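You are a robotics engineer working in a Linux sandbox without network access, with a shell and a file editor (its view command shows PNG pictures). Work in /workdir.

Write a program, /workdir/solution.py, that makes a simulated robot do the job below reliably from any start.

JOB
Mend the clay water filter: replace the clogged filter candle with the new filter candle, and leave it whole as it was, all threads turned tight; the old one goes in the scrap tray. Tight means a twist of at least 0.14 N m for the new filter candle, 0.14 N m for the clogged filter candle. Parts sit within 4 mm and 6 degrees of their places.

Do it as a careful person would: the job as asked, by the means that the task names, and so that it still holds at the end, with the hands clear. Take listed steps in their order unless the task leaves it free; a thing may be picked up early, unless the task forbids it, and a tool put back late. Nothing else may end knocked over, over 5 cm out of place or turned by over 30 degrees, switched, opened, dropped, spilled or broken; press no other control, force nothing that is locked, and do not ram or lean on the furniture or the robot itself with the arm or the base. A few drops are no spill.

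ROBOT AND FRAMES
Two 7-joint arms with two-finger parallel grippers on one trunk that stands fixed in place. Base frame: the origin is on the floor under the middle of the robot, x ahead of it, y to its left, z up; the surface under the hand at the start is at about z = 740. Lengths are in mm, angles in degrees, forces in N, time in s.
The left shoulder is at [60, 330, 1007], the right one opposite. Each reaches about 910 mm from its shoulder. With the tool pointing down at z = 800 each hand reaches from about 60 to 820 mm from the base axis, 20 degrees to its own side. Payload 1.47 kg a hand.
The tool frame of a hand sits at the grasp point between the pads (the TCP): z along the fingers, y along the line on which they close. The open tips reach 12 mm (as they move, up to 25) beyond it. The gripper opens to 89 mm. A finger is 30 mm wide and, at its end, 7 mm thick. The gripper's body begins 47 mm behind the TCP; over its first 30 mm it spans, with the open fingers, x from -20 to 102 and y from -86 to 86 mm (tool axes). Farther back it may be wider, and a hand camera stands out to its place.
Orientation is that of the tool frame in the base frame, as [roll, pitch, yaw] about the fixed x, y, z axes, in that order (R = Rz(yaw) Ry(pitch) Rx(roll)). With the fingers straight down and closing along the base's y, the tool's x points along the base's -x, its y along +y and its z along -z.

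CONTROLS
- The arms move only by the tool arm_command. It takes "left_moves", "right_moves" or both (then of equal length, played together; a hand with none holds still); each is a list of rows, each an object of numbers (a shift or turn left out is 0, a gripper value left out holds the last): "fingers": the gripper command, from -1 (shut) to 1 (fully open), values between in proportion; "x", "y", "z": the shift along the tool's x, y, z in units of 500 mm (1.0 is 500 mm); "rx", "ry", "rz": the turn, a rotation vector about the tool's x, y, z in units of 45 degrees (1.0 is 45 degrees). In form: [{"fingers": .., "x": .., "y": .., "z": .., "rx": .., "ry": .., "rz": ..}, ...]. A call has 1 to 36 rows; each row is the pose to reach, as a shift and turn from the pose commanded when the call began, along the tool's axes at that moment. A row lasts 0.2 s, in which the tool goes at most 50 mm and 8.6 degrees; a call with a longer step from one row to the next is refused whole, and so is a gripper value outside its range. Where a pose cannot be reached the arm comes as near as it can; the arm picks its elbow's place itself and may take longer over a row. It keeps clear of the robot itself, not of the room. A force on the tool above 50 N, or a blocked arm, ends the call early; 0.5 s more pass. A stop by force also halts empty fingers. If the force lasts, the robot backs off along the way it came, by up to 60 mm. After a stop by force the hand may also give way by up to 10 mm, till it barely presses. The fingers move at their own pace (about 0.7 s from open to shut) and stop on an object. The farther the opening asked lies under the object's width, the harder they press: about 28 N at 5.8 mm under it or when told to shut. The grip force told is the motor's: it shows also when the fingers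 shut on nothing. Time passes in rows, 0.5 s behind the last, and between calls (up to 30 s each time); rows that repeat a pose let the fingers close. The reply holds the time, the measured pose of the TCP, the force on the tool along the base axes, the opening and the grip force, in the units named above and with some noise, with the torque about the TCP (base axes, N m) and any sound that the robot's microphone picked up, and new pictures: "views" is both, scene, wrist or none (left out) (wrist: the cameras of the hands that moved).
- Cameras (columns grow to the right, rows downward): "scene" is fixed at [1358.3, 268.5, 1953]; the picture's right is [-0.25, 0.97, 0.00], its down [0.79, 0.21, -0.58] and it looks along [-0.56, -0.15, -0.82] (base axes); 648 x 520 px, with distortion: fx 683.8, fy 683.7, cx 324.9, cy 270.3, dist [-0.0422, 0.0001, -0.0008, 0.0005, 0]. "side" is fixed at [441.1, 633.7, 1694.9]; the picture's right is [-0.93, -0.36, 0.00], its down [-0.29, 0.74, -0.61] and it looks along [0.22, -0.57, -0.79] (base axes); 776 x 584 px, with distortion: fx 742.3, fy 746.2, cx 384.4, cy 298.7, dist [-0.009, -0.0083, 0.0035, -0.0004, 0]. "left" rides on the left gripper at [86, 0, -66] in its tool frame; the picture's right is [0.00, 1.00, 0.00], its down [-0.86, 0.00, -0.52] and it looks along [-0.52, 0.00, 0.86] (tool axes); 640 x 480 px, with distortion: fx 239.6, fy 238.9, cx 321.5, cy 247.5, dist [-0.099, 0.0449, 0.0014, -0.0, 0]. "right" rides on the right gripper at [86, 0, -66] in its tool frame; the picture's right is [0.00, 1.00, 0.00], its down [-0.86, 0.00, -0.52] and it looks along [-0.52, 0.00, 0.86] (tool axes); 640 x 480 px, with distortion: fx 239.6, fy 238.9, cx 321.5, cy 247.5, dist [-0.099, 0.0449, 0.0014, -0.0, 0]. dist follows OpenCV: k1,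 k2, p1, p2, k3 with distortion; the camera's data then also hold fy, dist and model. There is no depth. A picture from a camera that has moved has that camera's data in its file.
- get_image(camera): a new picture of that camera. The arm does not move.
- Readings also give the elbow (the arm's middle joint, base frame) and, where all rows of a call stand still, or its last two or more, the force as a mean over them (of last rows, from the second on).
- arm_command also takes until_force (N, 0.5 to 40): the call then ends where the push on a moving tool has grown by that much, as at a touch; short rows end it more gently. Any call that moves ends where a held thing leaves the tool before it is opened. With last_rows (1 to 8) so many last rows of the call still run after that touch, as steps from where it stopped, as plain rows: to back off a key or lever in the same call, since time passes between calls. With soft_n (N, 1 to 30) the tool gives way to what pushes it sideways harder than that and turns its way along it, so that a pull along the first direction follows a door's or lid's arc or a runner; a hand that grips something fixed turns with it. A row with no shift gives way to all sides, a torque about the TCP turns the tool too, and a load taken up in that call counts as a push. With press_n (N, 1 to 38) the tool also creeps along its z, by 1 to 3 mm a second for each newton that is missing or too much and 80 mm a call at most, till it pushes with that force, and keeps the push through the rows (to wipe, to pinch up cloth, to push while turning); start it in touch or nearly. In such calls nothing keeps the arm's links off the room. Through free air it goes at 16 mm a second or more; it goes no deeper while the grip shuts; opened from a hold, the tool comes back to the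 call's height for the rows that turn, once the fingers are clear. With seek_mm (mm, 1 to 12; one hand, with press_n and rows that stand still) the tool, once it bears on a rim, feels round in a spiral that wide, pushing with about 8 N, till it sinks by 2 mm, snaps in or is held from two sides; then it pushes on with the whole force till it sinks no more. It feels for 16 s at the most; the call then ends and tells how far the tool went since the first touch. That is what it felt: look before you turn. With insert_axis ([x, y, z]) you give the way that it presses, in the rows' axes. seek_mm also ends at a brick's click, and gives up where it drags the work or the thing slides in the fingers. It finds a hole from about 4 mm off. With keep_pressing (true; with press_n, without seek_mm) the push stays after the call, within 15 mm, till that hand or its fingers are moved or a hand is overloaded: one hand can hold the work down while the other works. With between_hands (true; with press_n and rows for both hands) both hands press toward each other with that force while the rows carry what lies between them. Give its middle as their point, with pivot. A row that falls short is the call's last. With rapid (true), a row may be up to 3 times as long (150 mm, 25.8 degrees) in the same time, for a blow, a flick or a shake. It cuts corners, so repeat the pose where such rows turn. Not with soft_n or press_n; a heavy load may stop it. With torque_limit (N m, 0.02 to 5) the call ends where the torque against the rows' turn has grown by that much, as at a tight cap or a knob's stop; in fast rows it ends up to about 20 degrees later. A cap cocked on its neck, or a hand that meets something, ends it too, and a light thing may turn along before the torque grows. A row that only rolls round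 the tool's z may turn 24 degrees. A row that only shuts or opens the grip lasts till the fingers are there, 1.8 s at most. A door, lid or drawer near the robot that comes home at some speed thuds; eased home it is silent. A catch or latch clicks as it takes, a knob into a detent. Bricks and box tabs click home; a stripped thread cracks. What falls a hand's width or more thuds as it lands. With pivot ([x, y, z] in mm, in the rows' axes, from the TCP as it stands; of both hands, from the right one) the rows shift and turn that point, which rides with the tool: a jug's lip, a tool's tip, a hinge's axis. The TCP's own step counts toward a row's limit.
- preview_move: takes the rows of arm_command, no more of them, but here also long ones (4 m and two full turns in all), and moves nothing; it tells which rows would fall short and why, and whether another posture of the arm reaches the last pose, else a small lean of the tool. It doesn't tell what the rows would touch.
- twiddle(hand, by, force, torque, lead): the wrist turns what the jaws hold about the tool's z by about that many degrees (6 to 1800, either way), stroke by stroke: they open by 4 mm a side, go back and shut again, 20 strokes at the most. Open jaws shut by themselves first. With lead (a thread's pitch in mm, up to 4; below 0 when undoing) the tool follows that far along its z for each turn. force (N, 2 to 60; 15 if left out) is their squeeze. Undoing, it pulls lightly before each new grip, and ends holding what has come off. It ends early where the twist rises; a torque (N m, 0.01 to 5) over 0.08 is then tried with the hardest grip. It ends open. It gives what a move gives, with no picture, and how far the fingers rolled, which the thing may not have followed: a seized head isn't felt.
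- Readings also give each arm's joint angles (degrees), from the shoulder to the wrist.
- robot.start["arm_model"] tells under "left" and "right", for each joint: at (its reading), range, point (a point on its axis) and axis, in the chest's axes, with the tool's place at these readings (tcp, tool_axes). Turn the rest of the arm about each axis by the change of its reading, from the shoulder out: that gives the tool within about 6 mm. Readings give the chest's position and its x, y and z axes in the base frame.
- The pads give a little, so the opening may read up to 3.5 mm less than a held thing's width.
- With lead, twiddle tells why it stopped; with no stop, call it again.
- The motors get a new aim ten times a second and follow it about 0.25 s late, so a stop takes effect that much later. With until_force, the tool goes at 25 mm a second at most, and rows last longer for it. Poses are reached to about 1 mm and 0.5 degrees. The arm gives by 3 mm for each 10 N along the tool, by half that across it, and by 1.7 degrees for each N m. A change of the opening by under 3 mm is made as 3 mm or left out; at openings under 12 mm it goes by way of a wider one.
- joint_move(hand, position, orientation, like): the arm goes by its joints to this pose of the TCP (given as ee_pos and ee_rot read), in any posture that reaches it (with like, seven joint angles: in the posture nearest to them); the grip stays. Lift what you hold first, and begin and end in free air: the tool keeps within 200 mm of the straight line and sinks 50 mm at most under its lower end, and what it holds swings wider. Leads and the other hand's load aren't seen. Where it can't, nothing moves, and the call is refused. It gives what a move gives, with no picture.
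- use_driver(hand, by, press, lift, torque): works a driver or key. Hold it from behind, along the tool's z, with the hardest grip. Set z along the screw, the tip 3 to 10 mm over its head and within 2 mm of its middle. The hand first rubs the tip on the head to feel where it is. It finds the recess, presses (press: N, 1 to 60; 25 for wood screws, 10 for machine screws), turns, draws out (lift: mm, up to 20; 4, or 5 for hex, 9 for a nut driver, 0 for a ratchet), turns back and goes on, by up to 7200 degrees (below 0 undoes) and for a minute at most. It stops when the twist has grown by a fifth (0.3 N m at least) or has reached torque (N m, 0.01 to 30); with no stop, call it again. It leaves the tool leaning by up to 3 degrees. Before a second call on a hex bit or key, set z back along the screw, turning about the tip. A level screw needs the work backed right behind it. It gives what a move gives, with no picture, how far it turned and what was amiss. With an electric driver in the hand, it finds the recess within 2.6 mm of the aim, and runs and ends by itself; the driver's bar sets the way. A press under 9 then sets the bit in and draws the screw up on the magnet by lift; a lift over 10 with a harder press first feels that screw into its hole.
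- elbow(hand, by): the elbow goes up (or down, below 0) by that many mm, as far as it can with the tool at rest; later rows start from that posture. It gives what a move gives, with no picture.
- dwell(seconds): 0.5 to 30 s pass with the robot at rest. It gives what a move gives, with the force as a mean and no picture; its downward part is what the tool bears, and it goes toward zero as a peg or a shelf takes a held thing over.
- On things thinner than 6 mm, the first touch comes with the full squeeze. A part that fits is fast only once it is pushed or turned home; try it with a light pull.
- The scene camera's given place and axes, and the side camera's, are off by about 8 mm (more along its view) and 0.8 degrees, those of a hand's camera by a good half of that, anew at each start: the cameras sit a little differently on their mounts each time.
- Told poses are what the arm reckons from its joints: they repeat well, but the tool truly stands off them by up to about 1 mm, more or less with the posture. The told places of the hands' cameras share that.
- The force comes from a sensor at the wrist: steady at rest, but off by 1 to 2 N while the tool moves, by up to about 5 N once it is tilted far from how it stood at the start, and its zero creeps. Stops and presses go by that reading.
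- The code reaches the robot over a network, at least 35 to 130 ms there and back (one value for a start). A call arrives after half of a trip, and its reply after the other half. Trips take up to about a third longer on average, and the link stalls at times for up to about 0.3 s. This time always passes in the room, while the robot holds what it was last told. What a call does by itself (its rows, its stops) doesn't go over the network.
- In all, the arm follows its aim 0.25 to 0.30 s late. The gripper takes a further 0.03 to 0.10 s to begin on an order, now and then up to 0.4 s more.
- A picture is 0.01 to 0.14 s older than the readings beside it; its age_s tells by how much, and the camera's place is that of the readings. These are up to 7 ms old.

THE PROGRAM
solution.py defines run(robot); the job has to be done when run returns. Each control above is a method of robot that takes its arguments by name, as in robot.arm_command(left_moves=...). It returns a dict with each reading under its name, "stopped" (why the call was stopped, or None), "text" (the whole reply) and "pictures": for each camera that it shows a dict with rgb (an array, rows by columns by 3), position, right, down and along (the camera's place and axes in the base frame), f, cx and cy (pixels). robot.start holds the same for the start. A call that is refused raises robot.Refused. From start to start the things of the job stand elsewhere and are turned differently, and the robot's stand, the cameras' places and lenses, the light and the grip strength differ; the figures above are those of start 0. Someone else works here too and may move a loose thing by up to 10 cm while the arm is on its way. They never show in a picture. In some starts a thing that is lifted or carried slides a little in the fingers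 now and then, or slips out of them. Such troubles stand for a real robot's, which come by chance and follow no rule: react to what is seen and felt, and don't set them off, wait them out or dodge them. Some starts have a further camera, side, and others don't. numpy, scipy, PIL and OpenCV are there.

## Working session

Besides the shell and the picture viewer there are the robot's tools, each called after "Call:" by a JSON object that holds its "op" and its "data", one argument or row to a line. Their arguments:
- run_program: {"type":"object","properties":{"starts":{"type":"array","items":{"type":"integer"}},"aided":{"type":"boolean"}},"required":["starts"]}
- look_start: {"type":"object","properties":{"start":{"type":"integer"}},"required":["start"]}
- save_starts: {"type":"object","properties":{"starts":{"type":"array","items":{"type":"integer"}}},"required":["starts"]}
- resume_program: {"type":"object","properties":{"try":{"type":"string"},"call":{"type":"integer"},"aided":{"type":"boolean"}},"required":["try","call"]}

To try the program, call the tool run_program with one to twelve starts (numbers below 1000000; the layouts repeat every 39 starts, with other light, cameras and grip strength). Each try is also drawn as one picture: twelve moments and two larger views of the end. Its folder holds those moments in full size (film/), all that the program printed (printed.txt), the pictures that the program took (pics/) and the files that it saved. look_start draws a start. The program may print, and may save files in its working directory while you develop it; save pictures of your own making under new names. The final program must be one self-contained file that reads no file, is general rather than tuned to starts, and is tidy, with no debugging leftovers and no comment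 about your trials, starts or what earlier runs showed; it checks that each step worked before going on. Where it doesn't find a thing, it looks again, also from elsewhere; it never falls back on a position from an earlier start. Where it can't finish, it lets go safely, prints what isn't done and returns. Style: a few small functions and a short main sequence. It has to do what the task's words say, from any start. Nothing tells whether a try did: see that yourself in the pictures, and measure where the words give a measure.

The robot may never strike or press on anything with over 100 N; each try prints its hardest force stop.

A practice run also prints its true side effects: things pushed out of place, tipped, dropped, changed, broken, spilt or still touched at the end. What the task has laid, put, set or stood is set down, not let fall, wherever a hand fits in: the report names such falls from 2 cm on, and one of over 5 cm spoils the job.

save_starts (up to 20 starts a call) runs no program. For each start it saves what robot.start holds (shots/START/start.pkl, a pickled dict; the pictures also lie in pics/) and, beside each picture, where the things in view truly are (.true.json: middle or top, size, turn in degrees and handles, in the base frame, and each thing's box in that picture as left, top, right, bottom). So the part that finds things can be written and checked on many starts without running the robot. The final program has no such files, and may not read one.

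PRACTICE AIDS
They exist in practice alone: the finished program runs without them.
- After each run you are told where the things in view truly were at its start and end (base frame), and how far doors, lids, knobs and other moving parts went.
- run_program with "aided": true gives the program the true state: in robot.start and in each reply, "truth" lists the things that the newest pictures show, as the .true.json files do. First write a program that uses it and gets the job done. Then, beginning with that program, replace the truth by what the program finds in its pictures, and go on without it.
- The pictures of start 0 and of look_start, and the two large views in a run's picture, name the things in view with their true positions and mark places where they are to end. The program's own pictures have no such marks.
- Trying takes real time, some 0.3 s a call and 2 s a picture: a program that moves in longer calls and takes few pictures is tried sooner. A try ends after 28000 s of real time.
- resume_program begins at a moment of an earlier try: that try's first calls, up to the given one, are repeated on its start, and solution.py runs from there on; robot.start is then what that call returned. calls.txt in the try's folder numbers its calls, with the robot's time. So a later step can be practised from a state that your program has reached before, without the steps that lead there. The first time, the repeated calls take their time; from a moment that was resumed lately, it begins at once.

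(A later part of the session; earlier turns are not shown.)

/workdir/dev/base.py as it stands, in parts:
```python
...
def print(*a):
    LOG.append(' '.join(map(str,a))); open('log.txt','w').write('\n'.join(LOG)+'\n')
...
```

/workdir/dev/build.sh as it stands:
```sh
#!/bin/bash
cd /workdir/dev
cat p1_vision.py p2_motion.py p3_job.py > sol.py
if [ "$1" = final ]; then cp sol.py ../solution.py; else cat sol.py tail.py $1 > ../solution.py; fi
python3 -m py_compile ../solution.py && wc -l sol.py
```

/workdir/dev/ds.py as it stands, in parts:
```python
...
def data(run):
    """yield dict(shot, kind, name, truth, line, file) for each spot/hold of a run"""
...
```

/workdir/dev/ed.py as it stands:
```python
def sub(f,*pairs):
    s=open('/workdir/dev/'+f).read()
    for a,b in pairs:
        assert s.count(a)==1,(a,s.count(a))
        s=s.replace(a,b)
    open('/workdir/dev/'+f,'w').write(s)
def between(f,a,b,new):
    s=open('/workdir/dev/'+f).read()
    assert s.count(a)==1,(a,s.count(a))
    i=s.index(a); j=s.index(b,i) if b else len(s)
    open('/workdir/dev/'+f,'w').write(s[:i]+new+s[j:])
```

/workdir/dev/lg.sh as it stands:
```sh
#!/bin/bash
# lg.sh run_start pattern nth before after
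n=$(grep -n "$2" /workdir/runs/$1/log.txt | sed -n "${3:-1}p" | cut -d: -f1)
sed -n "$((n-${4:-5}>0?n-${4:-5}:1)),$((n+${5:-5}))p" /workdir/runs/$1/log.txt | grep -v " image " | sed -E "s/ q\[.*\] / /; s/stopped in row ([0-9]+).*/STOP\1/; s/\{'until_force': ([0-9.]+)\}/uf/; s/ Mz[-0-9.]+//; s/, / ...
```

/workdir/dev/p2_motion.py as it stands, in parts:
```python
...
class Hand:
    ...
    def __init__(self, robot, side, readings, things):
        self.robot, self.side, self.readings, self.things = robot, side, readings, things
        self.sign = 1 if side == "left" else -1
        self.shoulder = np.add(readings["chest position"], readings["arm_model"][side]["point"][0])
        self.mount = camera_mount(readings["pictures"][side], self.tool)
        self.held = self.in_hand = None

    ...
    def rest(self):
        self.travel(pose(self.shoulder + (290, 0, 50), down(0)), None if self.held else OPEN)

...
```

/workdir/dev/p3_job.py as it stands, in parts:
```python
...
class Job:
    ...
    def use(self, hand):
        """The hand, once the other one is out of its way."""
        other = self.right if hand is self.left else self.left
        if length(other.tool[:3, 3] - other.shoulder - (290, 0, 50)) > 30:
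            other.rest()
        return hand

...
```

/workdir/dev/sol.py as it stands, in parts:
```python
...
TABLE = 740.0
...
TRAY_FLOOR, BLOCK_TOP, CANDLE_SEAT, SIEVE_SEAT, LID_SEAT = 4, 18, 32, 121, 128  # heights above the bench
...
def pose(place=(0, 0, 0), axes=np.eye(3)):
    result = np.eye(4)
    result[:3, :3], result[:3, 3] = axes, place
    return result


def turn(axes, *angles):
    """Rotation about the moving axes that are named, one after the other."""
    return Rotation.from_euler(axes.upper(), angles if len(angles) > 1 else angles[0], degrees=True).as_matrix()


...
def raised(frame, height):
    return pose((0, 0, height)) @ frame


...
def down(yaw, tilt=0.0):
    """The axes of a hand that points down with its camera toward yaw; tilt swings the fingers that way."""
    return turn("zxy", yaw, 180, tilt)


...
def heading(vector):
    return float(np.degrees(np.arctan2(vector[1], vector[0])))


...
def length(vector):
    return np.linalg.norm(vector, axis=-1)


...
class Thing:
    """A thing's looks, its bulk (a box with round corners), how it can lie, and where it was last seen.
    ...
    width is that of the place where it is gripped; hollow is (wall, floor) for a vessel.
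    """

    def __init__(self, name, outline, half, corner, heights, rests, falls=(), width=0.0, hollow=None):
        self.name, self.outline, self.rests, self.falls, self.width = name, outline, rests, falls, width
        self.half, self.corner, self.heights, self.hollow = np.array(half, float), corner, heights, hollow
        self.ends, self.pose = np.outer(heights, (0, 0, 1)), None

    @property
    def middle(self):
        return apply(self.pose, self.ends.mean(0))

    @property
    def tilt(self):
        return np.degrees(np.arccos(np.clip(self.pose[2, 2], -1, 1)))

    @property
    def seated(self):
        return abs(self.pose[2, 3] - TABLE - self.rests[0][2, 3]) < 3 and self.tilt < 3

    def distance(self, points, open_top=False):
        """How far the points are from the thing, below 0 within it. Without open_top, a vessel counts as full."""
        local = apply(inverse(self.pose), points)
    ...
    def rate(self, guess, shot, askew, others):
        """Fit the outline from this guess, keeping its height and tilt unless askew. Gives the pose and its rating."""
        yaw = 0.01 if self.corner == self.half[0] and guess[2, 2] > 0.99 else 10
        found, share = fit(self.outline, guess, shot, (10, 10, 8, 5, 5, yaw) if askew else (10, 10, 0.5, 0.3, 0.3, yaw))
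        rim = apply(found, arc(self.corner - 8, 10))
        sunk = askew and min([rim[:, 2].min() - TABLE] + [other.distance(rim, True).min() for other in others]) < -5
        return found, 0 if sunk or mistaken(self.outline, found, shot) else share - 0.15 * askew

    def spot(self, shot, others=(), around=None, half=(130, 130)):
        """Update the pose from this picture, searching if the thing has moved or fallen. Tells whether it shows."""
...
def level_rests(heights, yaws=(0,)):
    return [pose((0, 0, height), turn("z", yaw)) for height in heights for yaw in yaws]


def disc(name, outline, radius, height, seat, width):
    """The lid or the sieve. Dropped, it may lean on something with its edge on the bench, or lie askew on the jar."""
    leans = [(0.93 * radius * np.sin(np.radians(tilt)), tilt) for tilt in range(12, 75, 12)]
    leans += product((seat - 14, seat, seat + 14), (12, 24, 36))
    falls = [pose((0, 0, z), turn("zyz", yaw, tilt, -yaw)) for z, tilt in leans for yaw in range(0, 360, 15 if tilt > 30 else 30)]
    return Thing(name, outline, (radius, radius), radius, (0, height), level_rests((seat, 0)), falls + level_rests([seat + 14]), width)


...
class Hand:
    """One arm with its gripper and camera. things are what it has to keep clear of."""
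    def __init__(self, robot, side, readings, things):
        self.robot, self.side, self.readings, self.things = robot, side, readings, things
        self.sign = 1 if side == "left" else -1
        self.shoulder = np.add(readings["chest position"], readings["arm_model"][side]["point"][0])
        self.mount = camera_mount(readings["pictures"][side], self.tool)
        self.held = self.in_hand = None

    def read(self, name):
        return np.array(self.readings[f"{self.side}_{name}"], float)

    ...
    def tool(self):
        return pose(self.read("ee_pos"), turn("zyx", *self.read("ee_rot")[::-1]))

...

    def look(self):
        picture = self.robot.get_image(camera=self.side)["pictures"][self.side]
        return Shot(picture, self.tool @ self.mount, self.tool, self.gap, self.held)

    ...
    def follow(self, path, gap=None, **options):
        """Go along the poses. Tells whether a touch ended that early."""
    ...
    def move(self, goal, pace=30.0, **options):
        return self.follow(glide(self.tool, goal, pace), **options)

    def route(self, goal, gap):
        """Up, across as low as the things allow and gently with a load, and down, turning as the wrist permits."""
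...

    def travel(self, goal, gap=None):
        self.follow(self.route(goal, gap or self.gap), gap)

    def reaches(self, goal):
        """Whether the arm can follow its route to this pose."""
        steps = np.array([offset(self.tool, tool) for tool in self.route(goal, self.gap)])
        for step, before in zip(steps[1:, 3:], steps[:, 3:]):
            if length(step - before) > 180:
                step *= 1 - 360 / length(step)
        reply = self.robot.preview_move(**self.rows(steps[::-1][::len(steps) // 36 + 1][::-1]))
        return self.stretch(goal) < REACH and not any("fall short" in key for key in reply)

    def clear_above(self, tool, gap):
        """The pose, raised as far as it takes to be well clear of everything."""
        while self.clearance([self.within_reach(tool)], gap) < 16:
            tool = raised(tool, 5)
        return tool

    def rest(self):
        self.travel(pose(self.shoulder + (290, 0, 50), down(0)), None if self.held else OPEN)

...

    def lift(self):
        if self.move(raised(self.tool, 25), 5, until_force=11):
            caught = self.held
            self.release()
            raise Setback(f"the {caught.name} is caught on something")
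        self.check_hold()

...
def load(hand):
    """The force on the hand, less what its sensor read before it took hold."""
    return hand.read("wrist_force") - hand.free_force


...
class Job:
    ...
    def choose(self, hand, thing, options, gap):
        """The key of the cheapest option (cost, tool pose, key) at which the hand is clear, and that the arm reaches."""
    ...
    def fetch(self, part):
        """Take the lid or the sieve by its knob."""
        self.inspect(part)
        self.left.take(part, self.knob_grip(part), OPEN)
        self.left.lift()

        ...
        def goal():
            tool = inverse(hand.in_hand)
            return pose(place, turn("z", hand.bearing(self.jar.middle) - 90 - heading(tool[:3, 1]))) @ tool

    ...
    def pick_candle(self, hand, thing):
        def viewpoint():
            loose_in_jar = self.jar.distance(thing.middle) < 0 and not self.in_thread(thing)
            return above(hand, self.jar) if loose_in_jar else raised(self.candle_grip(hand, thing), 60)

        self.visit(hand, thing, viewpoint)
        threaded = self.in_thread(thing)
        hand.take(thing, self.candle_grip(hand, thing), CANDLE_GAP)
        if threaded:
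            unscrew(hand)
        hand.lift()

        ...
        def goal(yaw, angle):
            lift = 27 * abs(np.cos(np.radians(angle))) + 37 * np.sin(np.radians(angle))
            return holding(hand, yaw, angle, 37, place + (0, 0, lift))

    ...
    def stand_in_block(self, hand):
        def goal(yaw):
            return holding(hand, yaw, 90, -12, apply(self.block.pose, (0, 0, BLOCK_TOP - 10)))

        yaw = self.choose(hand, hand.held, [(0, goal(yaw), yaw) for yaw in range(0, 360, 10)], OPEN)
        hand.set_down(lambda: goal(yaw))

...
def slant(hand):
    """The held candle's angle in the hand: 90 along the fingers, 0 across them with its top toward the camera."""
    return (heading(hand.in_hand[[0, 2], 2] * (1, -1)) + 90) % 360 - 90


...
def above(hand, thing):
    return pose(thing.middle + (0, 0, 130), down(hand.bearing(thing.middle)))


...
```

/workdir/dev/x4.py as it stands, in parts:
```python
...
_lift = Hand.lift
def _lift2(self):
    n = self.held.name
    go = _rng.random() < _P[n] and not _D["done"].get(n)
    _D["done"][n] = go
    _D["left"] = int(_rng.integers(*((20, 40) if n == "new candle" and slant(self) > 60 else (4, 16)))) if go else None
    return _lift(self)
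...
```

View /workdir/dev/z.png

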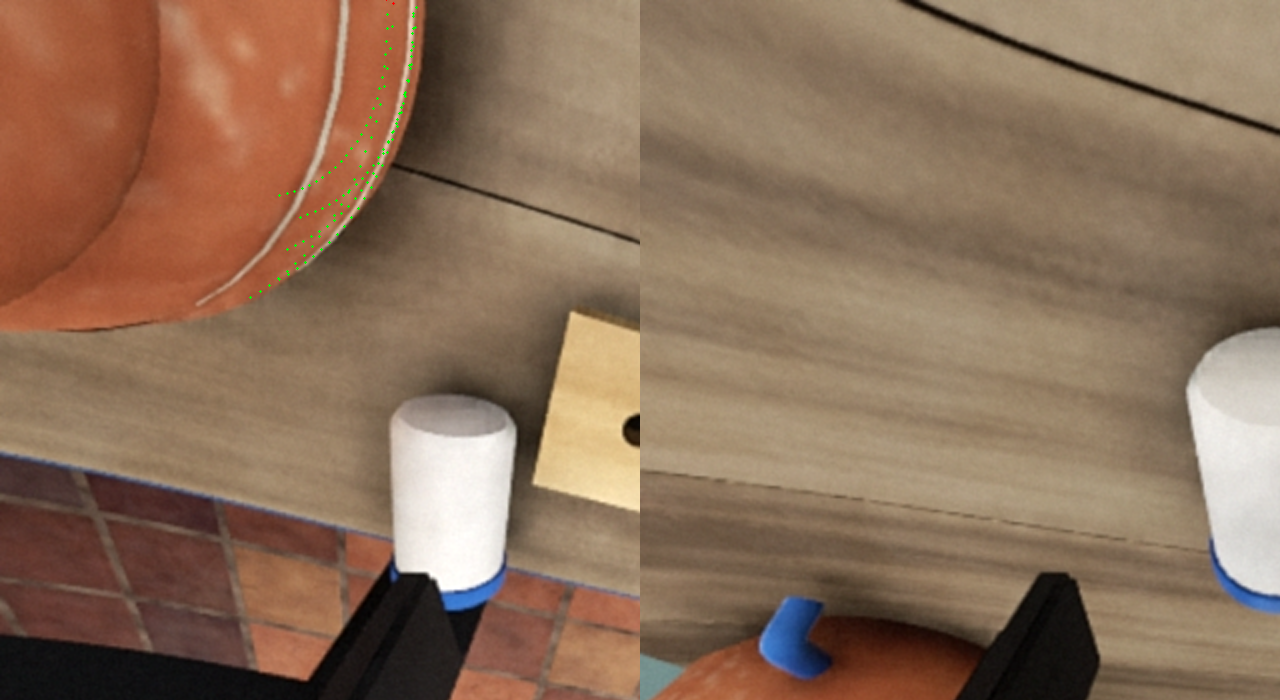

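```bash
cd /workdir/dev; python3 - <<'E'
from ed import *
sub('p2_motion.py',
('''        sunk = askew and min([rim[:, 2].min() - TABLE] + [other.distance(rim, True).min() for other in others]) < -5
''','''        taper = np.maximum(TABLE + 60 - rim[:, 2], 0) / 2  # the jar narrows toward its foot
        sunk = askew and np.min([rim[:, 2] - TABLE] + [other.distance(rim, True) + taper for other in others]) < -5
'''),
('''        self.held = self.in_hand = None
''','''        self.posture, self.held, self.in_hand = self.read("joint angles").tolist(), None, None
'''),
('''    def look(self):
''','''    @property
    def flipped(self):
        """Whether the wrist is bent the wrong way round for a hand that points down."""
        return self.read("joint angles")[5] < 0 and self.tool[2, 2] < -0.99

    def look(self):
'''),
('''    def travel(self, goal, gap=None):
        self.follow(self.route(goal, gap or self.gap), gap)
''','''    def travel(self, goal, gap=None):
        if self.flipped and not self.held:
            self.unflip()
        self.follow(self.route(goal, gap or self.gap), gap)

    def unflip(self):
        """Draw back into free air, and take up the posture of the start again."""
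        place = self.shoulder + (330, 0, 50)
        with suppress(Setback):
            self.move(pose(place, self.tool[:3, :3]))
        with suppress(self.robot.Refused):
            self.readings.update(self.robot.joint_move(
                hand=self.side, position=place.tolist(), orientation=[180, 0, 180], like=self.posture))
'''),
('''    def lift(self):
        if self.move(raised(self.tool, 25), 5, until_force=11):
''','''    def lift(self, jar):
        """Raise the load a little, drawing it out from under the jar's belly if it lies there."""
        away = (self.held.middle - jar.middle) * (1, 1, 0)
        under = np.clip(jar.corner + self.held.corner + 3 - length(away), 0, 25) * (length(away) > jar.corner)
        if self.move(pose(turn("z", heading(away)) @ (under, 0, 25)) @ self.tool, 5, until_force=11):
'''))
sub('p3_job.py',
('self.left.lift()','self.left.lift(self.jar)'),('hand.lift()','hand.lift(self.jar)'),
('''        yaw = self.choose(hand, hand.held, [(0, goal(yaw), yaw)''','''        hand.travel(hand.clear_above(raised(above(hand, self.block), -45), hand.gap))
        yaw = self.choose(hand, hand.held, [(0, goal(yaw), yaw)'''))
E
./build.sh; cat > t46.py <<'E'
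from ds import *
import sol
for d in list(data('../runs/019_start79'))[:14]:
    if d['name']!='lid' or d['n']<14: continue
    jar=Thing("jar", jar_outline, (104, 104), 104, (0, 136), level_rests([0]), hollow=(19, CANDLE_SEAT)); jar.pose=pose((580,0,740))
    lid=disc("lid", lid_outline, 104, 70, LID_SEAT, 35.5); lid.pose=pose((600,229,930))
    print(d['n'],lid.spot(d['shot'](),[jar]),lid.middle,lid.pose[:3,2],lid.tilt)
E
python3 t46.py
```

```text
1112 sol.py
16 True [606.83 178.19 790.95] [ 0.05 -0.09  0.99] 6.0908984756863624
18 True [602.07 183.92 786.16] [ 0. -0.  1.] 0.15114662886368468
20 True [604.25 176.65 775.  ] [0. 0. 1.] 0.0373705569806512
22 False [600. 229. 965.] [0. 0. 1.] 0.0
24 True [610.03 187.25 783.46] [ 0.08 -0.03  1.  ] 4.757886810000191
26 True [607.28 181.78 789.71] [ 0.11 -0.03  0.99] 6.322294478730097
28 True [602.18 184.21 786.07] [ 0. -0.  1.] 0.21640107450078036
30 True [604.08 177.46 774.99] [ 0. -0.  1.] 0.026962962415859142
```

```bash
cd /workdir/dev; cat > x6.py <<'E'


# practice-only: unflip test
def _run(robot):
    import pickle
    s = pickle.load(open('/workdir/shots/0/start.pkl', 'rb')) if os.path.exists('/workdir/shots/0/start.pkl') else None
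    hand = Hand.__new__(Hand); hand.robot, hand.side, hand.sign, hand.things = robot, "right", -1, []
    hand.readings = dict(robot.dwell(seconds=0.5)) if 0 else dict(robot._r.dwell(seconds=0.5))
    hand.shoulder = np.array([60, -330, 1007.]); hand.held = hand.in_hand = None
    hand.posture = [79.2, -33.6, -45.7, 121.1, -23.6, 84.3, -138.8]
    print(hand.flipped, hand.read("joint angles"))
    hand.rest()
    print(hand.flipped, hand.read("joint angles"), hand.tool[:3, 3], hand.readings["text"][-200:])
E
./build.sh x6.py; sed -n '136,141p;165,168p' ../runs/019_start77/calls.txt
```

```text
1112 sol.py
136 243.4 s arm_command
137 244.6 s arm_command
138 247.0 s arm_command
139 252.6 s arm_command
140 252.6 s get_image
141 254.1 s arm_command
165 287.8 s arm_command
166 288.6 s arm_command
167 289.6 s arm_command
```

Call:
{"op": "resume_program", "data": {
  "try": "runs/019_start77",
  "call": 139
}}

```text
start 77: the program ran to its end; ended at 270 s after 5 calls; force stops 0; side effects: none; picture: runs/020_start77/film.png
truly, at the start (base frame, mm): clay lid middle [630.0, 0.0, 903.0], turned -90.0 degrees; new filter candle middle [461.0, -117.0, 766.0], turned 4.0 degrees; scrap top [515.0, 220.0, 744.0], turned -90.0 degrees; candle block middle [520.0, -190.0, 749.0], turned -90.0 degrees; upper filter jar middle [630.0, 0.0, 808.0], turned -90.0 degrees; scrap tray middle [515.0, 220.0, 754.0], turned -90.0 degrees
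truly, at the end (base frame, mm): filter sieve middle [700.0, 281.0, 757.0], turned -90.0 degrees; clay lid middle [671.0, 500.0, 775.0], turned -90.0 degrees; new filter candle middle [520.0, -189.0, 795.0], turned -79.0 degrees; clogged filter candle middle [522.0, 226.0, 770.0], turned -43.0 degrees; scrap top [515.0, 220.0, 744.0], turned -90.0 degrees; scrap tray middle [515.0, 220.0, 754.0], turned -90.0 degrees; candle block middle [520.0, -190.0, 749.0], turned -90.0 degrees
True [  26.7   35.3  -16.5   75.6 -170.   -70.5  172.2]
False [ 17.3 -38.4 -12.5 134.5  -7.7  83.4   8. ] [ 349.8 -331.5 1057.7] ight_elbow: [-71.8, -383.2, 1269.0]
right joints allow a turn about the tool's z of: [260.0, -260.0]
chest position: [0.1, -0.1, 1007.1]
chest axes: [[1.0, 0.0, 0.0], [0.0, 1.0, 0.0], [0.0, 0.0, 1.0]]
```

Call:
{"op": "resume_program", "data": {
  "try": "runs/019_start77",
  "call": 167
}}

```text
start 77: the program ran to its end; ended at 307 s after 5 calls; force stops 0; side effects: none; picture: runs/021_start77/film.png
truly, at the start (base frame, mm): clay lid middle [630.0, 0.0, 903.0], turned -90.0 degrees; new filter candle middle [461.0, -117.0, 766.0], turned 4.0 degrees; scrap top [515.0, 220.0, 744.0], turned -90.0 degrees; candle block middle [520.0, -190.0, 749.0], turned -90.0 degrees; upper filter jar middle [630.0, 0.0, 808.0], turned -90.0 degrees; scrap tray middle [515.0, 220.0, 754.0], turned -90.0 degrees
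truly, at the end (base frame, mm): filter sieve middle [700.0, 281.0, 757.0], turned -90.0 degrees; clay lid middle [671.0, 500.0, 775.0], turned -90.0 degrees; new filter candle middle [678.0, -251.0, 766.0], turned -46.0 degrees; clogged filter candle middle [522.0, 226.0, 770.0], turned -43.0 degrees; scrap top [515.0, 220.0, 744.0], turned -90.0 degrees; scrap tray middle [515.0, 220.0, 754.0], turned -90.0 degrees; candle block middle [520.0, -190.0, 749.0], turned -90.0 degrees
True [  21.5   62.6  -51.    31.6 -135.6  -93.6  166.2]
False [ 17.1 -38.4 -12.2 134.6  -7.5  83.2   8.3] [ 349.9 -329.9 1057.5] ight_elbow: [-71.8, -382.2, 1268.0]
right joints allow a turn about the tool's z of: [260.0, -260.0]
chest position: [0.1, -0.1, 1007.1]
chest axes: [[1.0, 0.0, 0.0], [0.0, 1.0, 0.0], [0.0, 0.0, 1.0]]
```

```bash
cd /workdir/runs; cut -c1-230 020_start77/log.txt;  cut -c1-230 021_start77/log.txt
```

```text
#1 [256] r n9  p[389.4 -330.2 1056.7] r[-179.8 0.1 17.3] F[-0.3 -0.2 0.2] Mz0.01 g88.5 q7 158 q[81, 4, -85, 102, -176, -78]  
#2 [263] r n0 {'hand': 'right', 'position': [390.0, -330.0, 1057.0], 'orientation': [180, 0, 180], 'like': [79.2, -33.6, -45.7, 121.1, -23.6, 84.3, -138.8]} p[389.6 -330.3 1057.1] r[-179.9 0.2 179.9] F[-0.1 -0.3 0.0] Mz0.01 g88.5 
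#3 [268] r n22  p[355.6 -329.2 1056.7] r[180.0 0.2 22.2] F[0.3 -0.3 0.0] Mz0.01 g88.5 q7 -11 q[24, -38, -17, 134, -10, 83]  
#4 [270] r n5  p[349.8 -331.5 1057.7] r[-179.9 0.1 0.4] F[-0.1 0.0 0.0] Mz0.0 g88.5 q7 8 q[17, -38, -12, 134, -8, 83]  
#1 [293] r n10  p[390.5 -331.2 1057.3] r[180.0 -2.1 11.1] F[-0.1 -0.3 0.1] Mz0.0 g88.9 q7 145 q[84, 20, -103, 104, -159, -79]  
#2 [300] r n0 {'hand': 'right', 'position': [390.0, -330.0, 1057.0], 'orientation': [180, 0, 180], 'like': [79.2, -33.6, -45.7, 121.1, -23.6, 84.3, -138.8]} p[390.3 -329.8 1057.2] r[180.0 0.2 -179.9] F[-0.3 0.0 -0.1] Mz0.01 g88.9 
#3 [305] r n22  p[356.6 -330.2 1057.0] r[179.9 0.3 28.7] F[0.0 0.0 0.0] Mz0.01 g88.9 q7 -16 q[25, -38, -18, 134, -11, 84]  
#4 [307] r n6  p[349.9 -329.9 1057.5] r[180.0 -0.1 0.2] F[-0.2 -0.3 0.2] Mz0.01 g88.9 q7 8 q[17, -38, -12, 135, -8, 83]  
```

```bash
cd /workdir/dev; python3 - <<'E'
from ed import *
sub('p2_motion.py',
('''        self.mount = camera_mount''','''        self.home = self.shoulder + (290, 0, 50)
        self.mount = camera_mount'''),
('''        place = self.shoulder + (330, 0, 50)
''',''),('self.move(pose(place, self.tool[:3, :3]))','self.move(pose(self.home, self.tool[:3, :3]))'),
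('position=place.tolist(), orientation=[180, 0, 180]','position=self.home.tolist(), orientation=[180, 0, 0]'),
('self.travel(pose(self.shoulder + (290, 0, 50), down(0))','self.travel(pose(self.home, down(0))'))
sub('p3_job.py',('other.shoulder - (290, 0, 50)','other.home'))
E
sed -i 's/hand.held = hand.in_hand = None/hand.held = hand.in_hand = None; hand.home = hand.shoulder + (290, 0, 50)/' x6.py; ./build.sh x6.py; cat x4.py
```

```text
1112 sol.py


# practice-only: deliberate drops to exercise the recovery
_CAP, _MAXSET = 900, 9
_P = {"lid": 0.5, "sieve": 0.5, "clogged candle": 0.7, "new candle": 0.3}
_rng = np.random.default_rng(); _D = {"left": None, "ev": [], "done": {}}
_lift = Hand.lift
def _lift2(self):
    n = self.held.name
    go = _rng.random() < _P[n] and not _D["done"].get(n)
    _D["done"][n] = go
    _D["left"] = int(_rng.integers(*((20, 40) if n == "new candle" and slant(self) > 60 else (4, 16)))) if go else None
    return _lift(self)
Hand.lift = _lift2
_play = Hand.play
def _play2(self, steps, gap=None, **options):
    if self.held and _D["left"] is not None and "press_n" not in options and len(steps) > 2:
        k = _D["left"]; _D["left"] -= len(steps)
        if _D["left"] < 0:
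            _D["left"] = None
            moves = self.rows(steps[:k + 2]); moves[self.side + "_moves"][max(k - 1, 0)]["fingers"] = min((self.held.width + 25) / OPEN * 2 - 1, 1)
            self.readings.update(self.robot.arm_command(**moves))
            _log("! DROP", self.held.name); _D["ev"].append([self.held, None])
            _play(self, [(0, 0, -40, 0, 0, 0)] * 3, 0); assert 0
    return _play(self, steps, gap, **options)
Hand.play = _play2
_look = Hand.look
def _look2(self):
    s = _look(self)
    for e in _D["ev"]:
        t = _S["truth"].get(_NAMES[e[0].name])
        if e[1] is None and t: e[1] = f"{e[0].name[:3]} d{length((t['centre'] - _D['job'].jar.middle)[:2]):.0f} z{t['centre'][2]:.0f} t{t['tilt']}"; _log("! LANDED", e[1])
    return s
Hand.look = _look2
_ji = Job.__init__
def _ji2(self, r): _D["job"] = self; _ji(self, r)
Job.__init__ = _ji2
_run4 = run
def run(robot):
    _run4(robot); print([e[1] for e in _D["ev"]])
```

Call:
{"op": "resume_program", "data": {
  "try": "runs/019_start77",
  "call": 167
}}

```text
start 77: the program ran to its end; ended at 301 s after 4 calls; force stops 0; side effects: none; picture: runs/022_start77/film.png
truly, at the start (base frame, mm): clay lid middle [630.0, 0.0, 903.0], turned -90.0 degrees; new filter candle middle [461.0, -117.0, 766.0], turned 4.0 degrees; scrap top [515.0, 220.0, 744.0], turned -90.0 degrees; candle block middle [520.0, -190.0, 749.0], turned -90.0 degrees; upper filter jar middle [630.0, 0.0, 808.0], turned -90.0 degrees; scrap tray middle [515.0, 220.0, 754.0], turned -90.0 degrees
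truly, at the end (base frame, mm): filter sieve middle [700.0, 281.0, 757.0], turned -90.0 degrees; clay lid middle [671.0, 500.0, 775.0], turned -90.0 degrees; new filter candle middle [678.0, -251.0, 766.0], turned -46.0 degrees; clogged filter candle middle [522.0, 226.0, 770.0], turned -43.0 degrees; scrap top [515.0, 220.0, 744.0], turned -90.0 degrees; scrap tray middle [515.0, 220.0, 754.0], turned -90.0 degrees; candle block middle [520.0, -190.0, 749.0], turned -90.0 degrees
True [  21.5   62.6  -51.    31.6 -135.6  -93.6  166.2]
False [  99.7   67.1 -137.4  130.4   40.   105.3  -48. ] [ 349.9 -330.4 1057. ] 
right_elbow: [52.0, -73.1, 1156.9]
right joints allow a turn about the tool's z of: [250.0, -170.0]
chest position: [0.1, -0.1, 1007.1]
chest axes: [[1.0, 0.0, 0.0], [0.0, 1.0, 0.0], [0.0, 0.0, 1.0]]
```

```bash
cd /workdir/dev; python3 - <<'E'
from ed import *
sub('p2_motion.py',
('''        self.posture, self.held, self.in_hand = self.read("joint angles").tolist(), None, None
''','''        self.posture = {"orientation": self.read("ee_rot").tolist(), "like": self.read("joint angles").tolist()}
        self.held = self.in_hand = None
'''),
('''self.robot.joint_move(
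                hand=self.side, position=self.home.tolist(), orientation=[180, 0, 0], like=self.posture))''','''self.robot.joint_move(hand=self.side, position=self.home.tolist(), **self.posture))'''))
sub('x6.py',('hand.posture = [79.2, -33.6, -45.7, 121.1, -23.6, 84.3, -138.8]','hand.posture = dict(orientation=[-179.9, 0.1, 180], like=[79.2, -33.6, -45.7, 121.1, -23.6, 84.3, -138.8])'))
sub('x4.py',('def _lift2(self):','def _lift2(self, jar):'),('return _lift(self)','return _lift(self, jar)'))
E
./build.sh x6.py; python3 - <<'E'
import pickle,numpy as np
for n in range(0,39,3):
    d=pickle.load(open(f'/workdir/shots/{n}/start.pkl','rb')); print(np.round(d['right_ee_rot']),np.round(d['right_joint angles']),np.round(d['left_joint angles']))
E
```

```text
1112 sol.py
[-180.    0.  180.] [  79.  -34.  -46.  121.  -24.   84. -139.] [  64.  -19.  -35.  116.  -11.   79. -147.]
[ 180.    0. -180.] [  65.  -28.  -25.  114.  -12.   92. -138.] [  39.  -17.   -4.  110.   -1.   87. -144.]
[180.   0. 180.] [  58.  -21.  -19.  104.   -7.   95. -141.] [  62.  -30.  -24.  118.  -12.   90. -139.]
[180.   0. 180.] [  64.  -26.  -24.  110.  -10.   95. -139.] [  52.  -33.  -17.  121.  -10.   91. -143.]
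[ 180.    0. -180.] [  80.  -32.  -46.  119.  -23.   85. -139.] [  55.  -25.  -18.  118.   -8.   86. -141.]
[-180.    0. -180.] [  59.  -25.  -21.  120.   -9.   84. -139.] [  84.  -39.  -47.  119.  -28.   90. -135.]
[180.   0. 180.] [  65.  -31.  -25.  112.  -12.   96. -138.] [  36.   -9.    2.   98.    0.   91. -141.]
[-180.    0. -180.] [  78.  -35.  -44.  117.  -24.   90. -139.] [   6.    9.   26.   82.   -4.   90. -148.]
[-180.    0.  180.] [  57.  -25.  -19.  113.   -8.   90. -141.] [  85.  -36.  -48.  117.  -26.   90. -136.]
[-180.    0. -180.] [  68.  -33.  -28.  119.  -15.   91. -136.] [  64.  -19.  -23.  111.   -7.   87. -138.]
[-180.    0.  180.] [  65.  -30.  -25.  115.  -12.   93. -138.] [  66.  -24.  -25.  107.  -10.   95. -138.]
[-180.   -0.  180.] [  65.  -30.  -25.  114.  -12.   94. -138.] [  41.  -21.   -6.  118.   -2.   83. -145.]
[-180.    0. -180.] [  65.  -39.  -24.  116.  -15.  100. -138.] [  53.  -10.  -23.  112.   -4.   77. -149.]
```

Call:
{"op": "resume_program", "data": {
  "try": "runs/019_start77",
  "call": 167
}}

```text
start 77: the program ran to its end; ended at 307 s after 5 calls; force stops 0; side effects: none; picture: runs/023_start77/film.png
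truly, at the start (base frame, mm): clay lid middle [630.0, 0.0, 903.0], turned -90.0 degrees; new filter candle middle [461.0, -117.0, 766.0], turned 4.0 degrees; scrap top [515.0, 220.0, 744.0], turned -90.0 degrees; candle block middle [520.0, -190.0, 749.0], turned -90.0 degrees; upper filter jar middle [630.0, 0.0, 808.0], turned -90.0 degrees; scrap tray middle [515.0, 220.0, 754.0], turned -90.0 degrees
truly, at the end (base frame, mm): filter sieve middle [700.0, 281.0, 757.0], turned -90.0 degrees; clay lid middle [671.0, 500.0, 775.0], turned -90.0 degrees; new filter candle middle [678.0, -251.0, 766.0], turned -46.0 degrees; clogged filter candle middle [522.0, 226.0, 770.0], turned -43.0 degrees; scrap top [515.0, 220.0, 744.0], turned -90.0 degrees; scrap tray middle [515.0, 220.0, 754.0], turned -90.0 degrees; candle block middle [520.0, -190.0, 749.0], turned -90.0 degrees
True [  21.5   62.6  -51.    31.6 -135.6  -93.6  166.2]
False [ 14.7 -38.1 -10.5 134.7  -6.5  82.9   7. ] [ 349.9 -330.5 1057.2] ight_elbow: [-72.8, -375.2, 1269.0]
right joints allow a turn about the tool's z of: [260.0, -260.0]
chest position: [0.1, -0.1, 1007.1]
chest axes: [[1.0, 0.0, 0.0], [0.0, 1.0, 0.0], [0.0, 0.0, 1.0]]
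```

```bash
cd /workdir/dev; python3 - <<'E'
from ed import *
sub('x4.py',('_P = {"lid": 0.5, "sieve": 0.5, "clogged candle": 0.7, "new candle": 0.3}','_P = {"lid": 0.7, "sieve": 0.6, "clogged candle": 0.4, "new candle": 0.3}'),
('((20, 40) if n == "new candle" and slant(self) > 60 else (4, 16))','((8, 50) if "candle" in n else (8, 32))'))
E
./build.sh x4.py
```

```text
1112 sol.py
```

Call:
{"op": "run_program", "data": {
  "starts": [0,1,2,3,4,5,6,7,8,9,10,11],
  "aided": true
}}

```text
start 0: the program ran to its end; ended at 459 s after 243 calls; force stops 0; side effects: none; picture: runs/024_start0/film.png
truly, at the start (base frame, mm): clay lid middle [630.0, -50.0, 903.0], turned -90.0 degrees; new filter candle middle [676.0, -210.0, 766.0], turned -133.0 degrees; scrap top [515.0, 170.0, 744.0], turned -90.0 degrees; scrap tray middle [515.0, 170.0, 754.0], turned -90.0 degrees; candle block middle [520.0, -240.0, 749.0], turned -90.0 degrees; upper filter jar middle [630.0, -50.0, 808.0], turned -90.0 degrees
truly, at the end (base frame, mm): clay lid middle [631.0, -51.0, 903.0], turned -90.0 degrees; new filter candle middle [630.0, -50.0, 809.0], turned -123.0 degrees; clogged filter candle middle [518.0, 174.0, 770.0], turned 147.0 degrees; scrap top [515.0, 170.0, 744.0], turned -90.0 degrees; candle block middle [520.0, -240.0, 749.0], turned -90.0 degrees; scrap tray middle [515.0, 170.0, 754.0], turned -90.0 degrees
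Setback: the clogged candle slipped out of the fingers.
Setback: the new candle slipped out of the fingers.
The filter is mended.
['clo d1 z818 t0', 'new d1 z818 t0']

start 1: the program ran to its end; ended at 286 s after 148 calls; force stops 0; side effects: fl candle broken; picture: runs/024_start1/film.png
truly, at the start (base frame, mm): clay lid middle [580.0, 0.0, 903.0], turned -90.0 degrees; new filter candle middle [510.0, -263.0, 766.0], turned 27.0 degrees; scrap top [465.0, 220.0, 744.0], turned -90.0 degrees; scrap tray middle [465.0, 220.0, 754.0], turned -90.0 degrees; candle block middle [470.0, -190.0, 749.0], turned -90.0 degrees; upper filter jar middle [580.0, 0.0, 808.0], turned -90.0 degrees
truly, at the end (base frame, mm): filter sieve middle [660.0, 211.0, 757.0], turned -90.0 degrees; clay lid middle [630.0, 429.0, 775.0], turned -90.0 degrees; new filter candle middle [-9658.0, 9264.0, -60033.0], turned -78.0 degrees; clogged filter candle middle [469.0, 226.0, 770.0], turned -27.0 degrees; scrap top [465.0, 220.0, 744.0], turned -90.0 degrees; scrap tray middle [465.0, 220.0, 754.0], turned -90.0 degrees; candle block middle [470.0, -190.0, 749.0], turned -90.0 degrees
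Setback: the new candle slipped out of the fingers.
Setback: the new candle is nowhere to be seen.
Setback: the new candle is nowhere to be seen.
Setback: the new candle is nowhere to be seen.
Not done: screw in the new candle, put back the sieve, put back the lid.
['new d13807 z-60033 t154']

start 2: the program ran to its end; ended at 643 s after 328 calls; force stops 0; side effects: fl candle worn was dropped, not set down; picture: runs/024_start2/film.png
truly, at the start (base frame, mm): clay lid middle [630.0, -50.0, 903.0], turned -90.0 degrees; new filter candle middle [571.0, -335.0, 766.0], turned 55.0 degrees; scrap top [515.0, 170.0, 744.0], turned -90.0 degrees; candle block middle [520.0, -240.0, 749.0], turned -90.0 degrees; scrap tray middle [515.0, 170.0, 754.0], turned -90.0 degrees
truly, at the end (base frame, mm): clay lid middle [630.0, -49.0, 903.0], turned -91.0 degrees; new filter candle middle [630.0, -50.0, 809.0], turned 102.0 degrees; clogged filter candle middle [513.0, 172.0, 770.0], turned -171.0 degrees; scrap top [514.0, 171.0, 744.0], turned -90.0 degrees; candle block middle [520.0, -240.0, 749.0], turned -90.0 degrees; scrap tray middle [514.0, 171.0, 754.0], turned -90.0 degrees
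Setback: the sieve slipped out of the fingers.
Setback: the clogged candle slipped out of the fingers.
Setback: the tray does not stay in sight.
Setback: the sieve slipped out of the fingers.
Setback: the lid slipped out of the fingers.
The filter is mended.
['sie d230 z757 t0', 'clo d463 z766 t91', 'sie d1 z878 t0', 'lid d223 z789 t10']

start 3: the program ran to its end; ended at 478 s after 269 calls; force stops 0; side effects: none; picture: runs/024_start3/film.png
truly, at the start (base frame, mm): clay lid middle [630.0, -50.0, 903.0], turned -90.0 degrees; new filter candle middle [447.0, -116.0, 766.0], turned 40.0 degrees; scrap top [515.0, 170.0, 744.0], turned -90.0 degrees; scrap tray middle [515.0, 170.0, 754.0], turned -90.0 degrees; candle block middle [520.0, -240.0, 749.0], turned -90.0 degrees; upper filter jar middle [630.0, -50.0, 808.0], turned -90.0 degrees
truly, at the end (base frame, mm): clay lid middle [630.0, -50.0, 903.0], turned -91.0 degrees; new filter candle middle [629.0, -50.0, 809.0], turned 94.0 degrees; clogged filter candle middle [520.0, 175.0, 770.0], turned -43.0 degrees; scrap top [515.0, 170.0, 744.0], turned -90.0 degrees; candle block middle [520.0, -240.0, 749.0], turned -90.0 degrees; scrap tray middle [515.0, 170.0, 754.0], turned -90.0 degrees
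Setback: the sieve slipped out of the fingers.
Setback: the sieve slipped out of the fingers.
Setback: the lid slipped out of the fingers.
The filter is mended.
['sie d261 z757 t0', 'sie d7 z882 t8', 'lid d371 z775 t0']

start 4: the program ran to its end; ended at 462 s after 243 calls; force stops 0; side effects: none; picture: runs/024_start4/film.png
truly, at the start (base frame, mm): clay lid middle [630.0, 0.0, 903.0], turned -90.0 degrees; new filter candle middle [508.0, -319.0, 766.0], turned -111.0 degrees; scrap top [515.0, 220.0, 744.0], turned -90.0 degrees; candle block middle [530.0, -212.0, 749.0], turned -116.0 degrees; scrap tray middle [515.0, 220.0, 754.0], turned -90.0 degrees; upper filter jar middle [630.0, 0.0, 808.0], turned -90.0 degrees
truly, at the end (base frame, mm): clay lid middle [631.0, 0.0, 903.0], turned -90.0 degrees; new filter candle middle [630.0, 1.0, 809.0], turned 153.0 degrees; clogged filter candle middle [520.0, 229.0, 770.0], turned -29.0 degrees; scrap top [515.0, 220.0, 744.0], turned -90.0 degrees; scrap tray middle [515.0, 220.0, 754.0], turned -90.0 degrees; candle block middle [530.0, -211.0, 749.0], turned -116.0 degrees
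Setback: the new candle slipped out of the fingers.
Setback: the sieve slipped out of the fingers.
The filter is mended.
['new d1 z818 t0', 'sie d145 z826 t63']

start 5: the program ran to its end; ended at 326 s after 187 calls; force stops 0; side effects: fl candle was dropped, not set down; fl sieve was dropped, not set down; fl lid was dropped, not set down; picture: runs/024_start5/film.png
truly, at the start (base frame, mm): clay lid middle [580.0, 0.0, 903.0], turned -90.0 degrees; new filter candle middle [440.0, -304.0, 766.0], turned -107.0 degrees; scrap top [465.0, 220.0, 744.0], turned -90.0 degrees; scrap tray middle [465.0, 220.0, 754.0], turned -90.0 degrees; candle block middle [470.0, -190.0, 749.0], turned -90.0 degrees; upper filter jar middle [580.0, 0.0, 808.0], turned -90.0 degrees
truly, at the end (base frame, mm): filter sieve middle [589.0, 541.0, 757.0], turned 169.0 degrees; clay lid middle [661.0, 329.0, 775.0], turned -86.0 degrees; new filter candle middle [587.0, -33.0, 797.0], turned 11.0 degrees; clogged filter candle middle [480.0, 213.0, 770.0], turned -179.0 degrees; scrap top [465.0, 220.0, 744.0], turned -90.0 degrees; scrap tray middle [465.0, 220.0, 754.0], turned -90.0 degrees; candle block middle [470.0, -190.0, 749.0], turned -90.0 degrees
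Setback: the lid slipped out of the fingers.
Setback: the sieve slipped out of the fingers.
Setback: the new candle slipped out of the fingers.
Setback: there is no room to grip the new candle.
Setback: there is no room to grip the new candle.
Setback: there is no room to grip the new candle.
Not done: screw in the new candle, put back the sieve, put back the lid.
['lid d171 z837 t51', 'sie d211 z783 t16', 'new d34 z797 t91']

start 6: the program ran to its end; ended at 463 s after 260 calls; force stops 0; side effects: fl candle was dropped, not set down; fl lid was dropped, not set down; picture: runs/024_start6/film.png
truly, at the start (base frame, mm): clay lid middle [630.0, 0.0, 903.0], turned -90.0 degrees; new filter candle middle [639.0, -251.0, 766.0], turned 115.0 degrees; scrap top [515.0, 220.0, 744.0], turned -90.0 degrees; scrap tray middle [515.0, 220.0, 754.0], turned -90.0 degrees; candle block middle [520.0, -190.0, 749.0], turned -90.0 degrees
truly, at the end (base frame, mm): clay lid middle [631.0, 0.0, 903.0], turned -91.0 degrees; new filter candle middle [631.0, 0.0, 809.0], turned -106.0 degrees; clogged filter candle middle [501.0, 212.0, 770.0], turned 180.0 degrees; scrap top [512.0, 219.0, 744.0], turned -88.0 degrees; scrap tray middle [512.0, 219.0, 754.0], turned -88.0 degrees; candle block middle [520.0, -190.0, 749.0], turned -90.0 degrees
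Setback: the lid slipped out of the fingers.
Setback: the sieve slipped out of the fingers.
Setback: the new candle slipped out of the fingers.
Setback: the lid slipped out of the fingers.
The filter is mended.
['lid d294 z784 t6', 'sie d0 z878 t0', 'new d0 z818 t0', 'lid d203 z775 t0']

start 7: the program ran to its end; ended at 304 s after 159 calls; force stops 0; side effects: none; picture: runs/024_start7/film.png
truly, at the start (base frame, mm): clay lid middle [580.0, 50.0, 903.0], turned -90.0 degrees; new filter candle middle [461.0, -258.0, 766.0], turned 79.0 degrees; scrap top [465.0, 270.0, 744.0], turned -90.0 degrees; scrap tray middle [465.0, 270.0, 754.0], turned -90.0 degrees; upper filter jar middle [580.0, 50.0, 808.0], turned -90.0 degrees; candle block middle [470.0, -140.0, 749.0], turned -90.0 degrees
truly, at the end (base frame, mm): filter sieve middle [660.0, 260.0, 757.0], turned -90.0 degrees; clay lid middle [632.0, 480.0, 775.0], turned -91.0 degrees; new filter candle middle [1071.0, -225.0, 766.0], turned -175.0 degrees; clogged filter candle middle [456.0, 263.0, 770.0], turned -166.0 degrees; scrap top [465.0, 270.0, 744.0], turned -90.0 degrees; scrap tray middle [465.0, 270.0, 754.0], turned -90.0 degrees; candle block middle [469.0, -140.0, 749.0], turned -91.0 degrees; upper filter jar middle [580.0, 50.0, 808.0], turned -90.0 degrees
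Setback: the lid slipped out of the fingers.
Setback: the new candle slipped out of the fingers.
Setback: the new candle is nowhere to be seen.
Setback: the new candle is nowhere to be seen.
Setback: the new candle is nowhere to be seen.
Not done: screw in the new candle, put back the sieve, put back the lid.
['lid d5 z903 t0', 'new d562 z766 t91']

start 8: the program ran to its end; ended at 410 s after 233 calls; force stops 0; side effects: none; picture: runs/024_start8/film.png
truly, at the start (base frame, mm): clay lid middle [580.0, -50.0, 903.0], turned -90.0 degrees; new filter candle middle [588.0, -227.0, 766.0], turned -30.0 degrees; scrap top [465.0, 170.0, 744.0], turned -90.0 degrees; candle block middle [470.0, -240.0, 749.0], turned -90.0 degrees; upper filter jar middle [580.0, -50.0, 808.0], turned -90.0 degrees; scrap tray middle [465.0, 170.0, 754.0], turned -90.0 degrees
truly, at the end (base frame, mm): clay lid middle [580.0, -50.0, 903.0], turned -92.0 degrees; new filter candle middle [580.0, -50.0, 809.0], turned 121.0 degrees; clogged filter candle middle [468.0, 174.0, 770.0], turned -27.0 degrees; scrap top [465.0, 170.0, 744.0], turned -90.0 degrees; candle block middle [470.0, -240.0, 749.0], turned -90.0 degrees; scrap tray middle [465.0, 170.0, 754.0], turned -90.0 degrees; upper filter jar middle [580.0, -50.0, 808.0], turned -90.0 degrees
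Setback: the lid slipped out of the fingers.
Setback: the sieve slipped out of the fingers.
Setback: the lid slipped out of the fingers.
The filter is mended.
['lid d1 z903 t0', 'sie d65 z893 t0', 'lid d342 z775 t0']

start 9: the program ran to its end; ended at 457 s after 252 calls; force stops 0; side effects: none; picture: runs/024_start9/film.png
truly, at the start (base frame, mm): clay lid middle [580.0, 50.0, 903.0], turned -90.0 degrees; new filter candle middle [501.0, -271.0, 766.0], turned -53.0 degrees; scrap top [465.0, 270.0, 744.0], turned -90.0 degrees; scrap tray middle [465.0, 270.0, 754.0], turned -90.0 degrees; upper filter jar middle [580.0, 50.0, 808.0], turned -90.0 degrees
truly, at the end (base frame, mm): clay lid middle [581.0, 49.0, 903.0], turned -91.0 degrees; new filter candle middle [580.0, 50.0, 809.0], turned -9.0 degrees; clogged filter candle middle [453.0, 266.0, 770.0], turned 178.0 degrees; scrap top [465.0, 270.0, 744.0], turned -90.0 degrees; scrap tray middle [465.0, 270.0, 754.0], turned -90.0 degrees; candle block middle [574.0, -188.0, 749.0], turned -52.0 degrees; upper filter jar middle [580.0, 50.0, 808.0], turned -90.0 degrees
Setback: the new candle slipped out of the fingers.
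Setback: the lid slipped out of the fingers.
The filter is mended.
['new d210 z780 t114', 'lid d347 z775 t0']

start 10: the program ran to its end; ended at 427 s after 229 calls; force stops 0; side effects: none; picture: runs/024_start10/film.png
truly, at the start (base frame, mm): clay lid middle [580.0, 0.0, 903.0], turned -90.0 degrees; new filter candle middle [499.0, -241.0, 766.0], turned -93.0 degrees; scrap top [465.0, 220.0, 744.0], turned -90.0 degrees; candle block middle [605.0, -222.0, 749.0], turned -84.0 degrees; upper filter jar middle [580.0, 0.0, 808.0], turned -90.0 degrees; scrap tray middle [465.0, 220.0, 754.0], turned -90.0 degrees
truly, at the end (base frame, mm): clay lid middle [580.0, 0.0, 903.0], turned -93.0 degrees; new filter candle middle [580.0, 0.0, 809.0], turned 74.0 degrees; clogged filter candle middle [470.0, 225.0, 770.0], turned -27.0 degrees; scrap top [465.0, 220.0, 744.0], turned -90.0 degrees; scrap tray middle [465.0, 220.0, 754.0], turned -90.0 degrees; candle block middle [605.0, -223.0, 749.0], turned -84.0 degrees
Setback: the sieve slipped out of the fingers.
Setback: the sieve slipped out of the fingers.
The filter is mended.
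['sie d56 z893 t0', 'sie d164 z819 t52']

start 11: the program ran to its end; ended at 448 s after 239 calls; force stops 0; side effects: none; picture: runs/024_start11/film.png
truly, at the start (base frame, mm): clay lid middle [580.0, 50.0, 903.0], turned -90.0 degrees; new filter candle middle [529.0, -241.0, 766.0], turned -49.0 degrees; scrap top [465.0, 270.0, 744.0], turned -90.0 degrees; scrap tray middle [465.0, 270.0, 754.0], turned -90.0 degrees; candle block middle [437.0, -129.0, 749.0], turned -116.0 degrees; upper filter jar middle [580.0, 50.0, 808.0], turned -90.0 degrees
truly, at the end (base frame, mm): clay lid middle [581.0, 49.0, 903.0], turned -90.0 degrees; new filter candle middle [580.0, 50.0, 809.0], turned -57.0 degrees; clogged filter candle middle [466.0, 263.0, 770.0], turned -175.0 degrees; scrap top [465.0, 270.0, 744.0], turned -90.0 degrees; scrap tray middle [465.0, 270.0, 754.0], turned -90.0 degrees; candle block middle [437.0, -129.0, 749.0], turned -116.0 degrees
Setback: the sieve slipped out of the fingers.
Setback: the clogged candle slipped out of the fingers.
Setback: the sieve slipped out of the fingers.
The filter is mended.
['sie d57 z893 t0', 'clo d1 z818 t0', 'sie d190 z757 t0']
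```

```bash
cd /workdir/dev; for s in 1 7 5 9 2; do W=130 ./lg.sh 024_start$s "DROP .*candle" 1 2 1; grep "LANDED ..[ow]" ../runs/024_start$s/log.txt; done
```

```text
#107 preview every row is in reach
#108 [185] r n2  p[471.5 -190.6 879.6] r[-179.9 -4.1 24.7] F[-0.2 -0.3 -0.2] g74.9 q7 -8  
! DROP new candle
#109 [186] r n3  p[469.2 -191.4 919.3] r[-179.7 -4.2 24.7] F[-0.1 -0.1 0.1] g0.0 q7 -11  
! LANDED new d13807 z-60033 t154
#118 preview every row is in reach
#119 [204] r n9  p[470.8 -141.2 877.6] r[-180.0 -35.0 72.2] F[0.0 0.9 0.7] g74.4 q7 -105  
! DROP new candle
#120 [205] r n3  p[463.9 -163.9 910.1] r[179.9 -35.1 72.6] F[-0.4 0.8 0.5] g0.0 q7 -100  
! LANDED new d562 z766 t91
> screw_in
#161 [277] r n11  p[581.6 0.1 987.7] r[-180.0 0.5 103.9] F[0.3 0.4 0.1] g74.1 q7 -64  ['heard: thud']
! DROP new candle
#162 [279] r n3  p[580.8 0.1 1028.3] r[179.7 0.5 103.7] F[0.1 0.1 0.2] g0.0 q7 -64  
! LANDED new d34 z797 t91
#109 preview every row is in reach
#110 [194] r n7  p[573.7 -188.0 872.3] r[180.0 -29.2 47.8] F[0.0 -0.2 0.2] g74.5 q7 -72  
! DROP new candle
#111 [195] r n3  p[560.5 -203.2 907.2] r[-180.0 -29.1 47.6] F[0.2 0.0 0.5] g0.0 q7 -70  
! LANDED new d210 z780 t114
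   hold clogged candle [0.91] change [-0.8 -0.2 -0.4 0.0 0.1 -0.0] [630.2 -50.2 848.4] tilt 0.6 T[630.0,-50.0,848.0] y30.0 t0
#91 [166] r n15  p[556.2 95.2 994.1] r[-180.0 -0.1 90.4] F[-0.3 -0.2 -0.4] g74.1 q7 -41  
! DROP clogged candle
#92 [167] r n3  p[555.9 95.4 1034.6] r[-180.0 -0.1 90.4] F[-0.3 0.2 0.1] g0.0 q7 -42  
! LANDED clo d463 z766 t91
```

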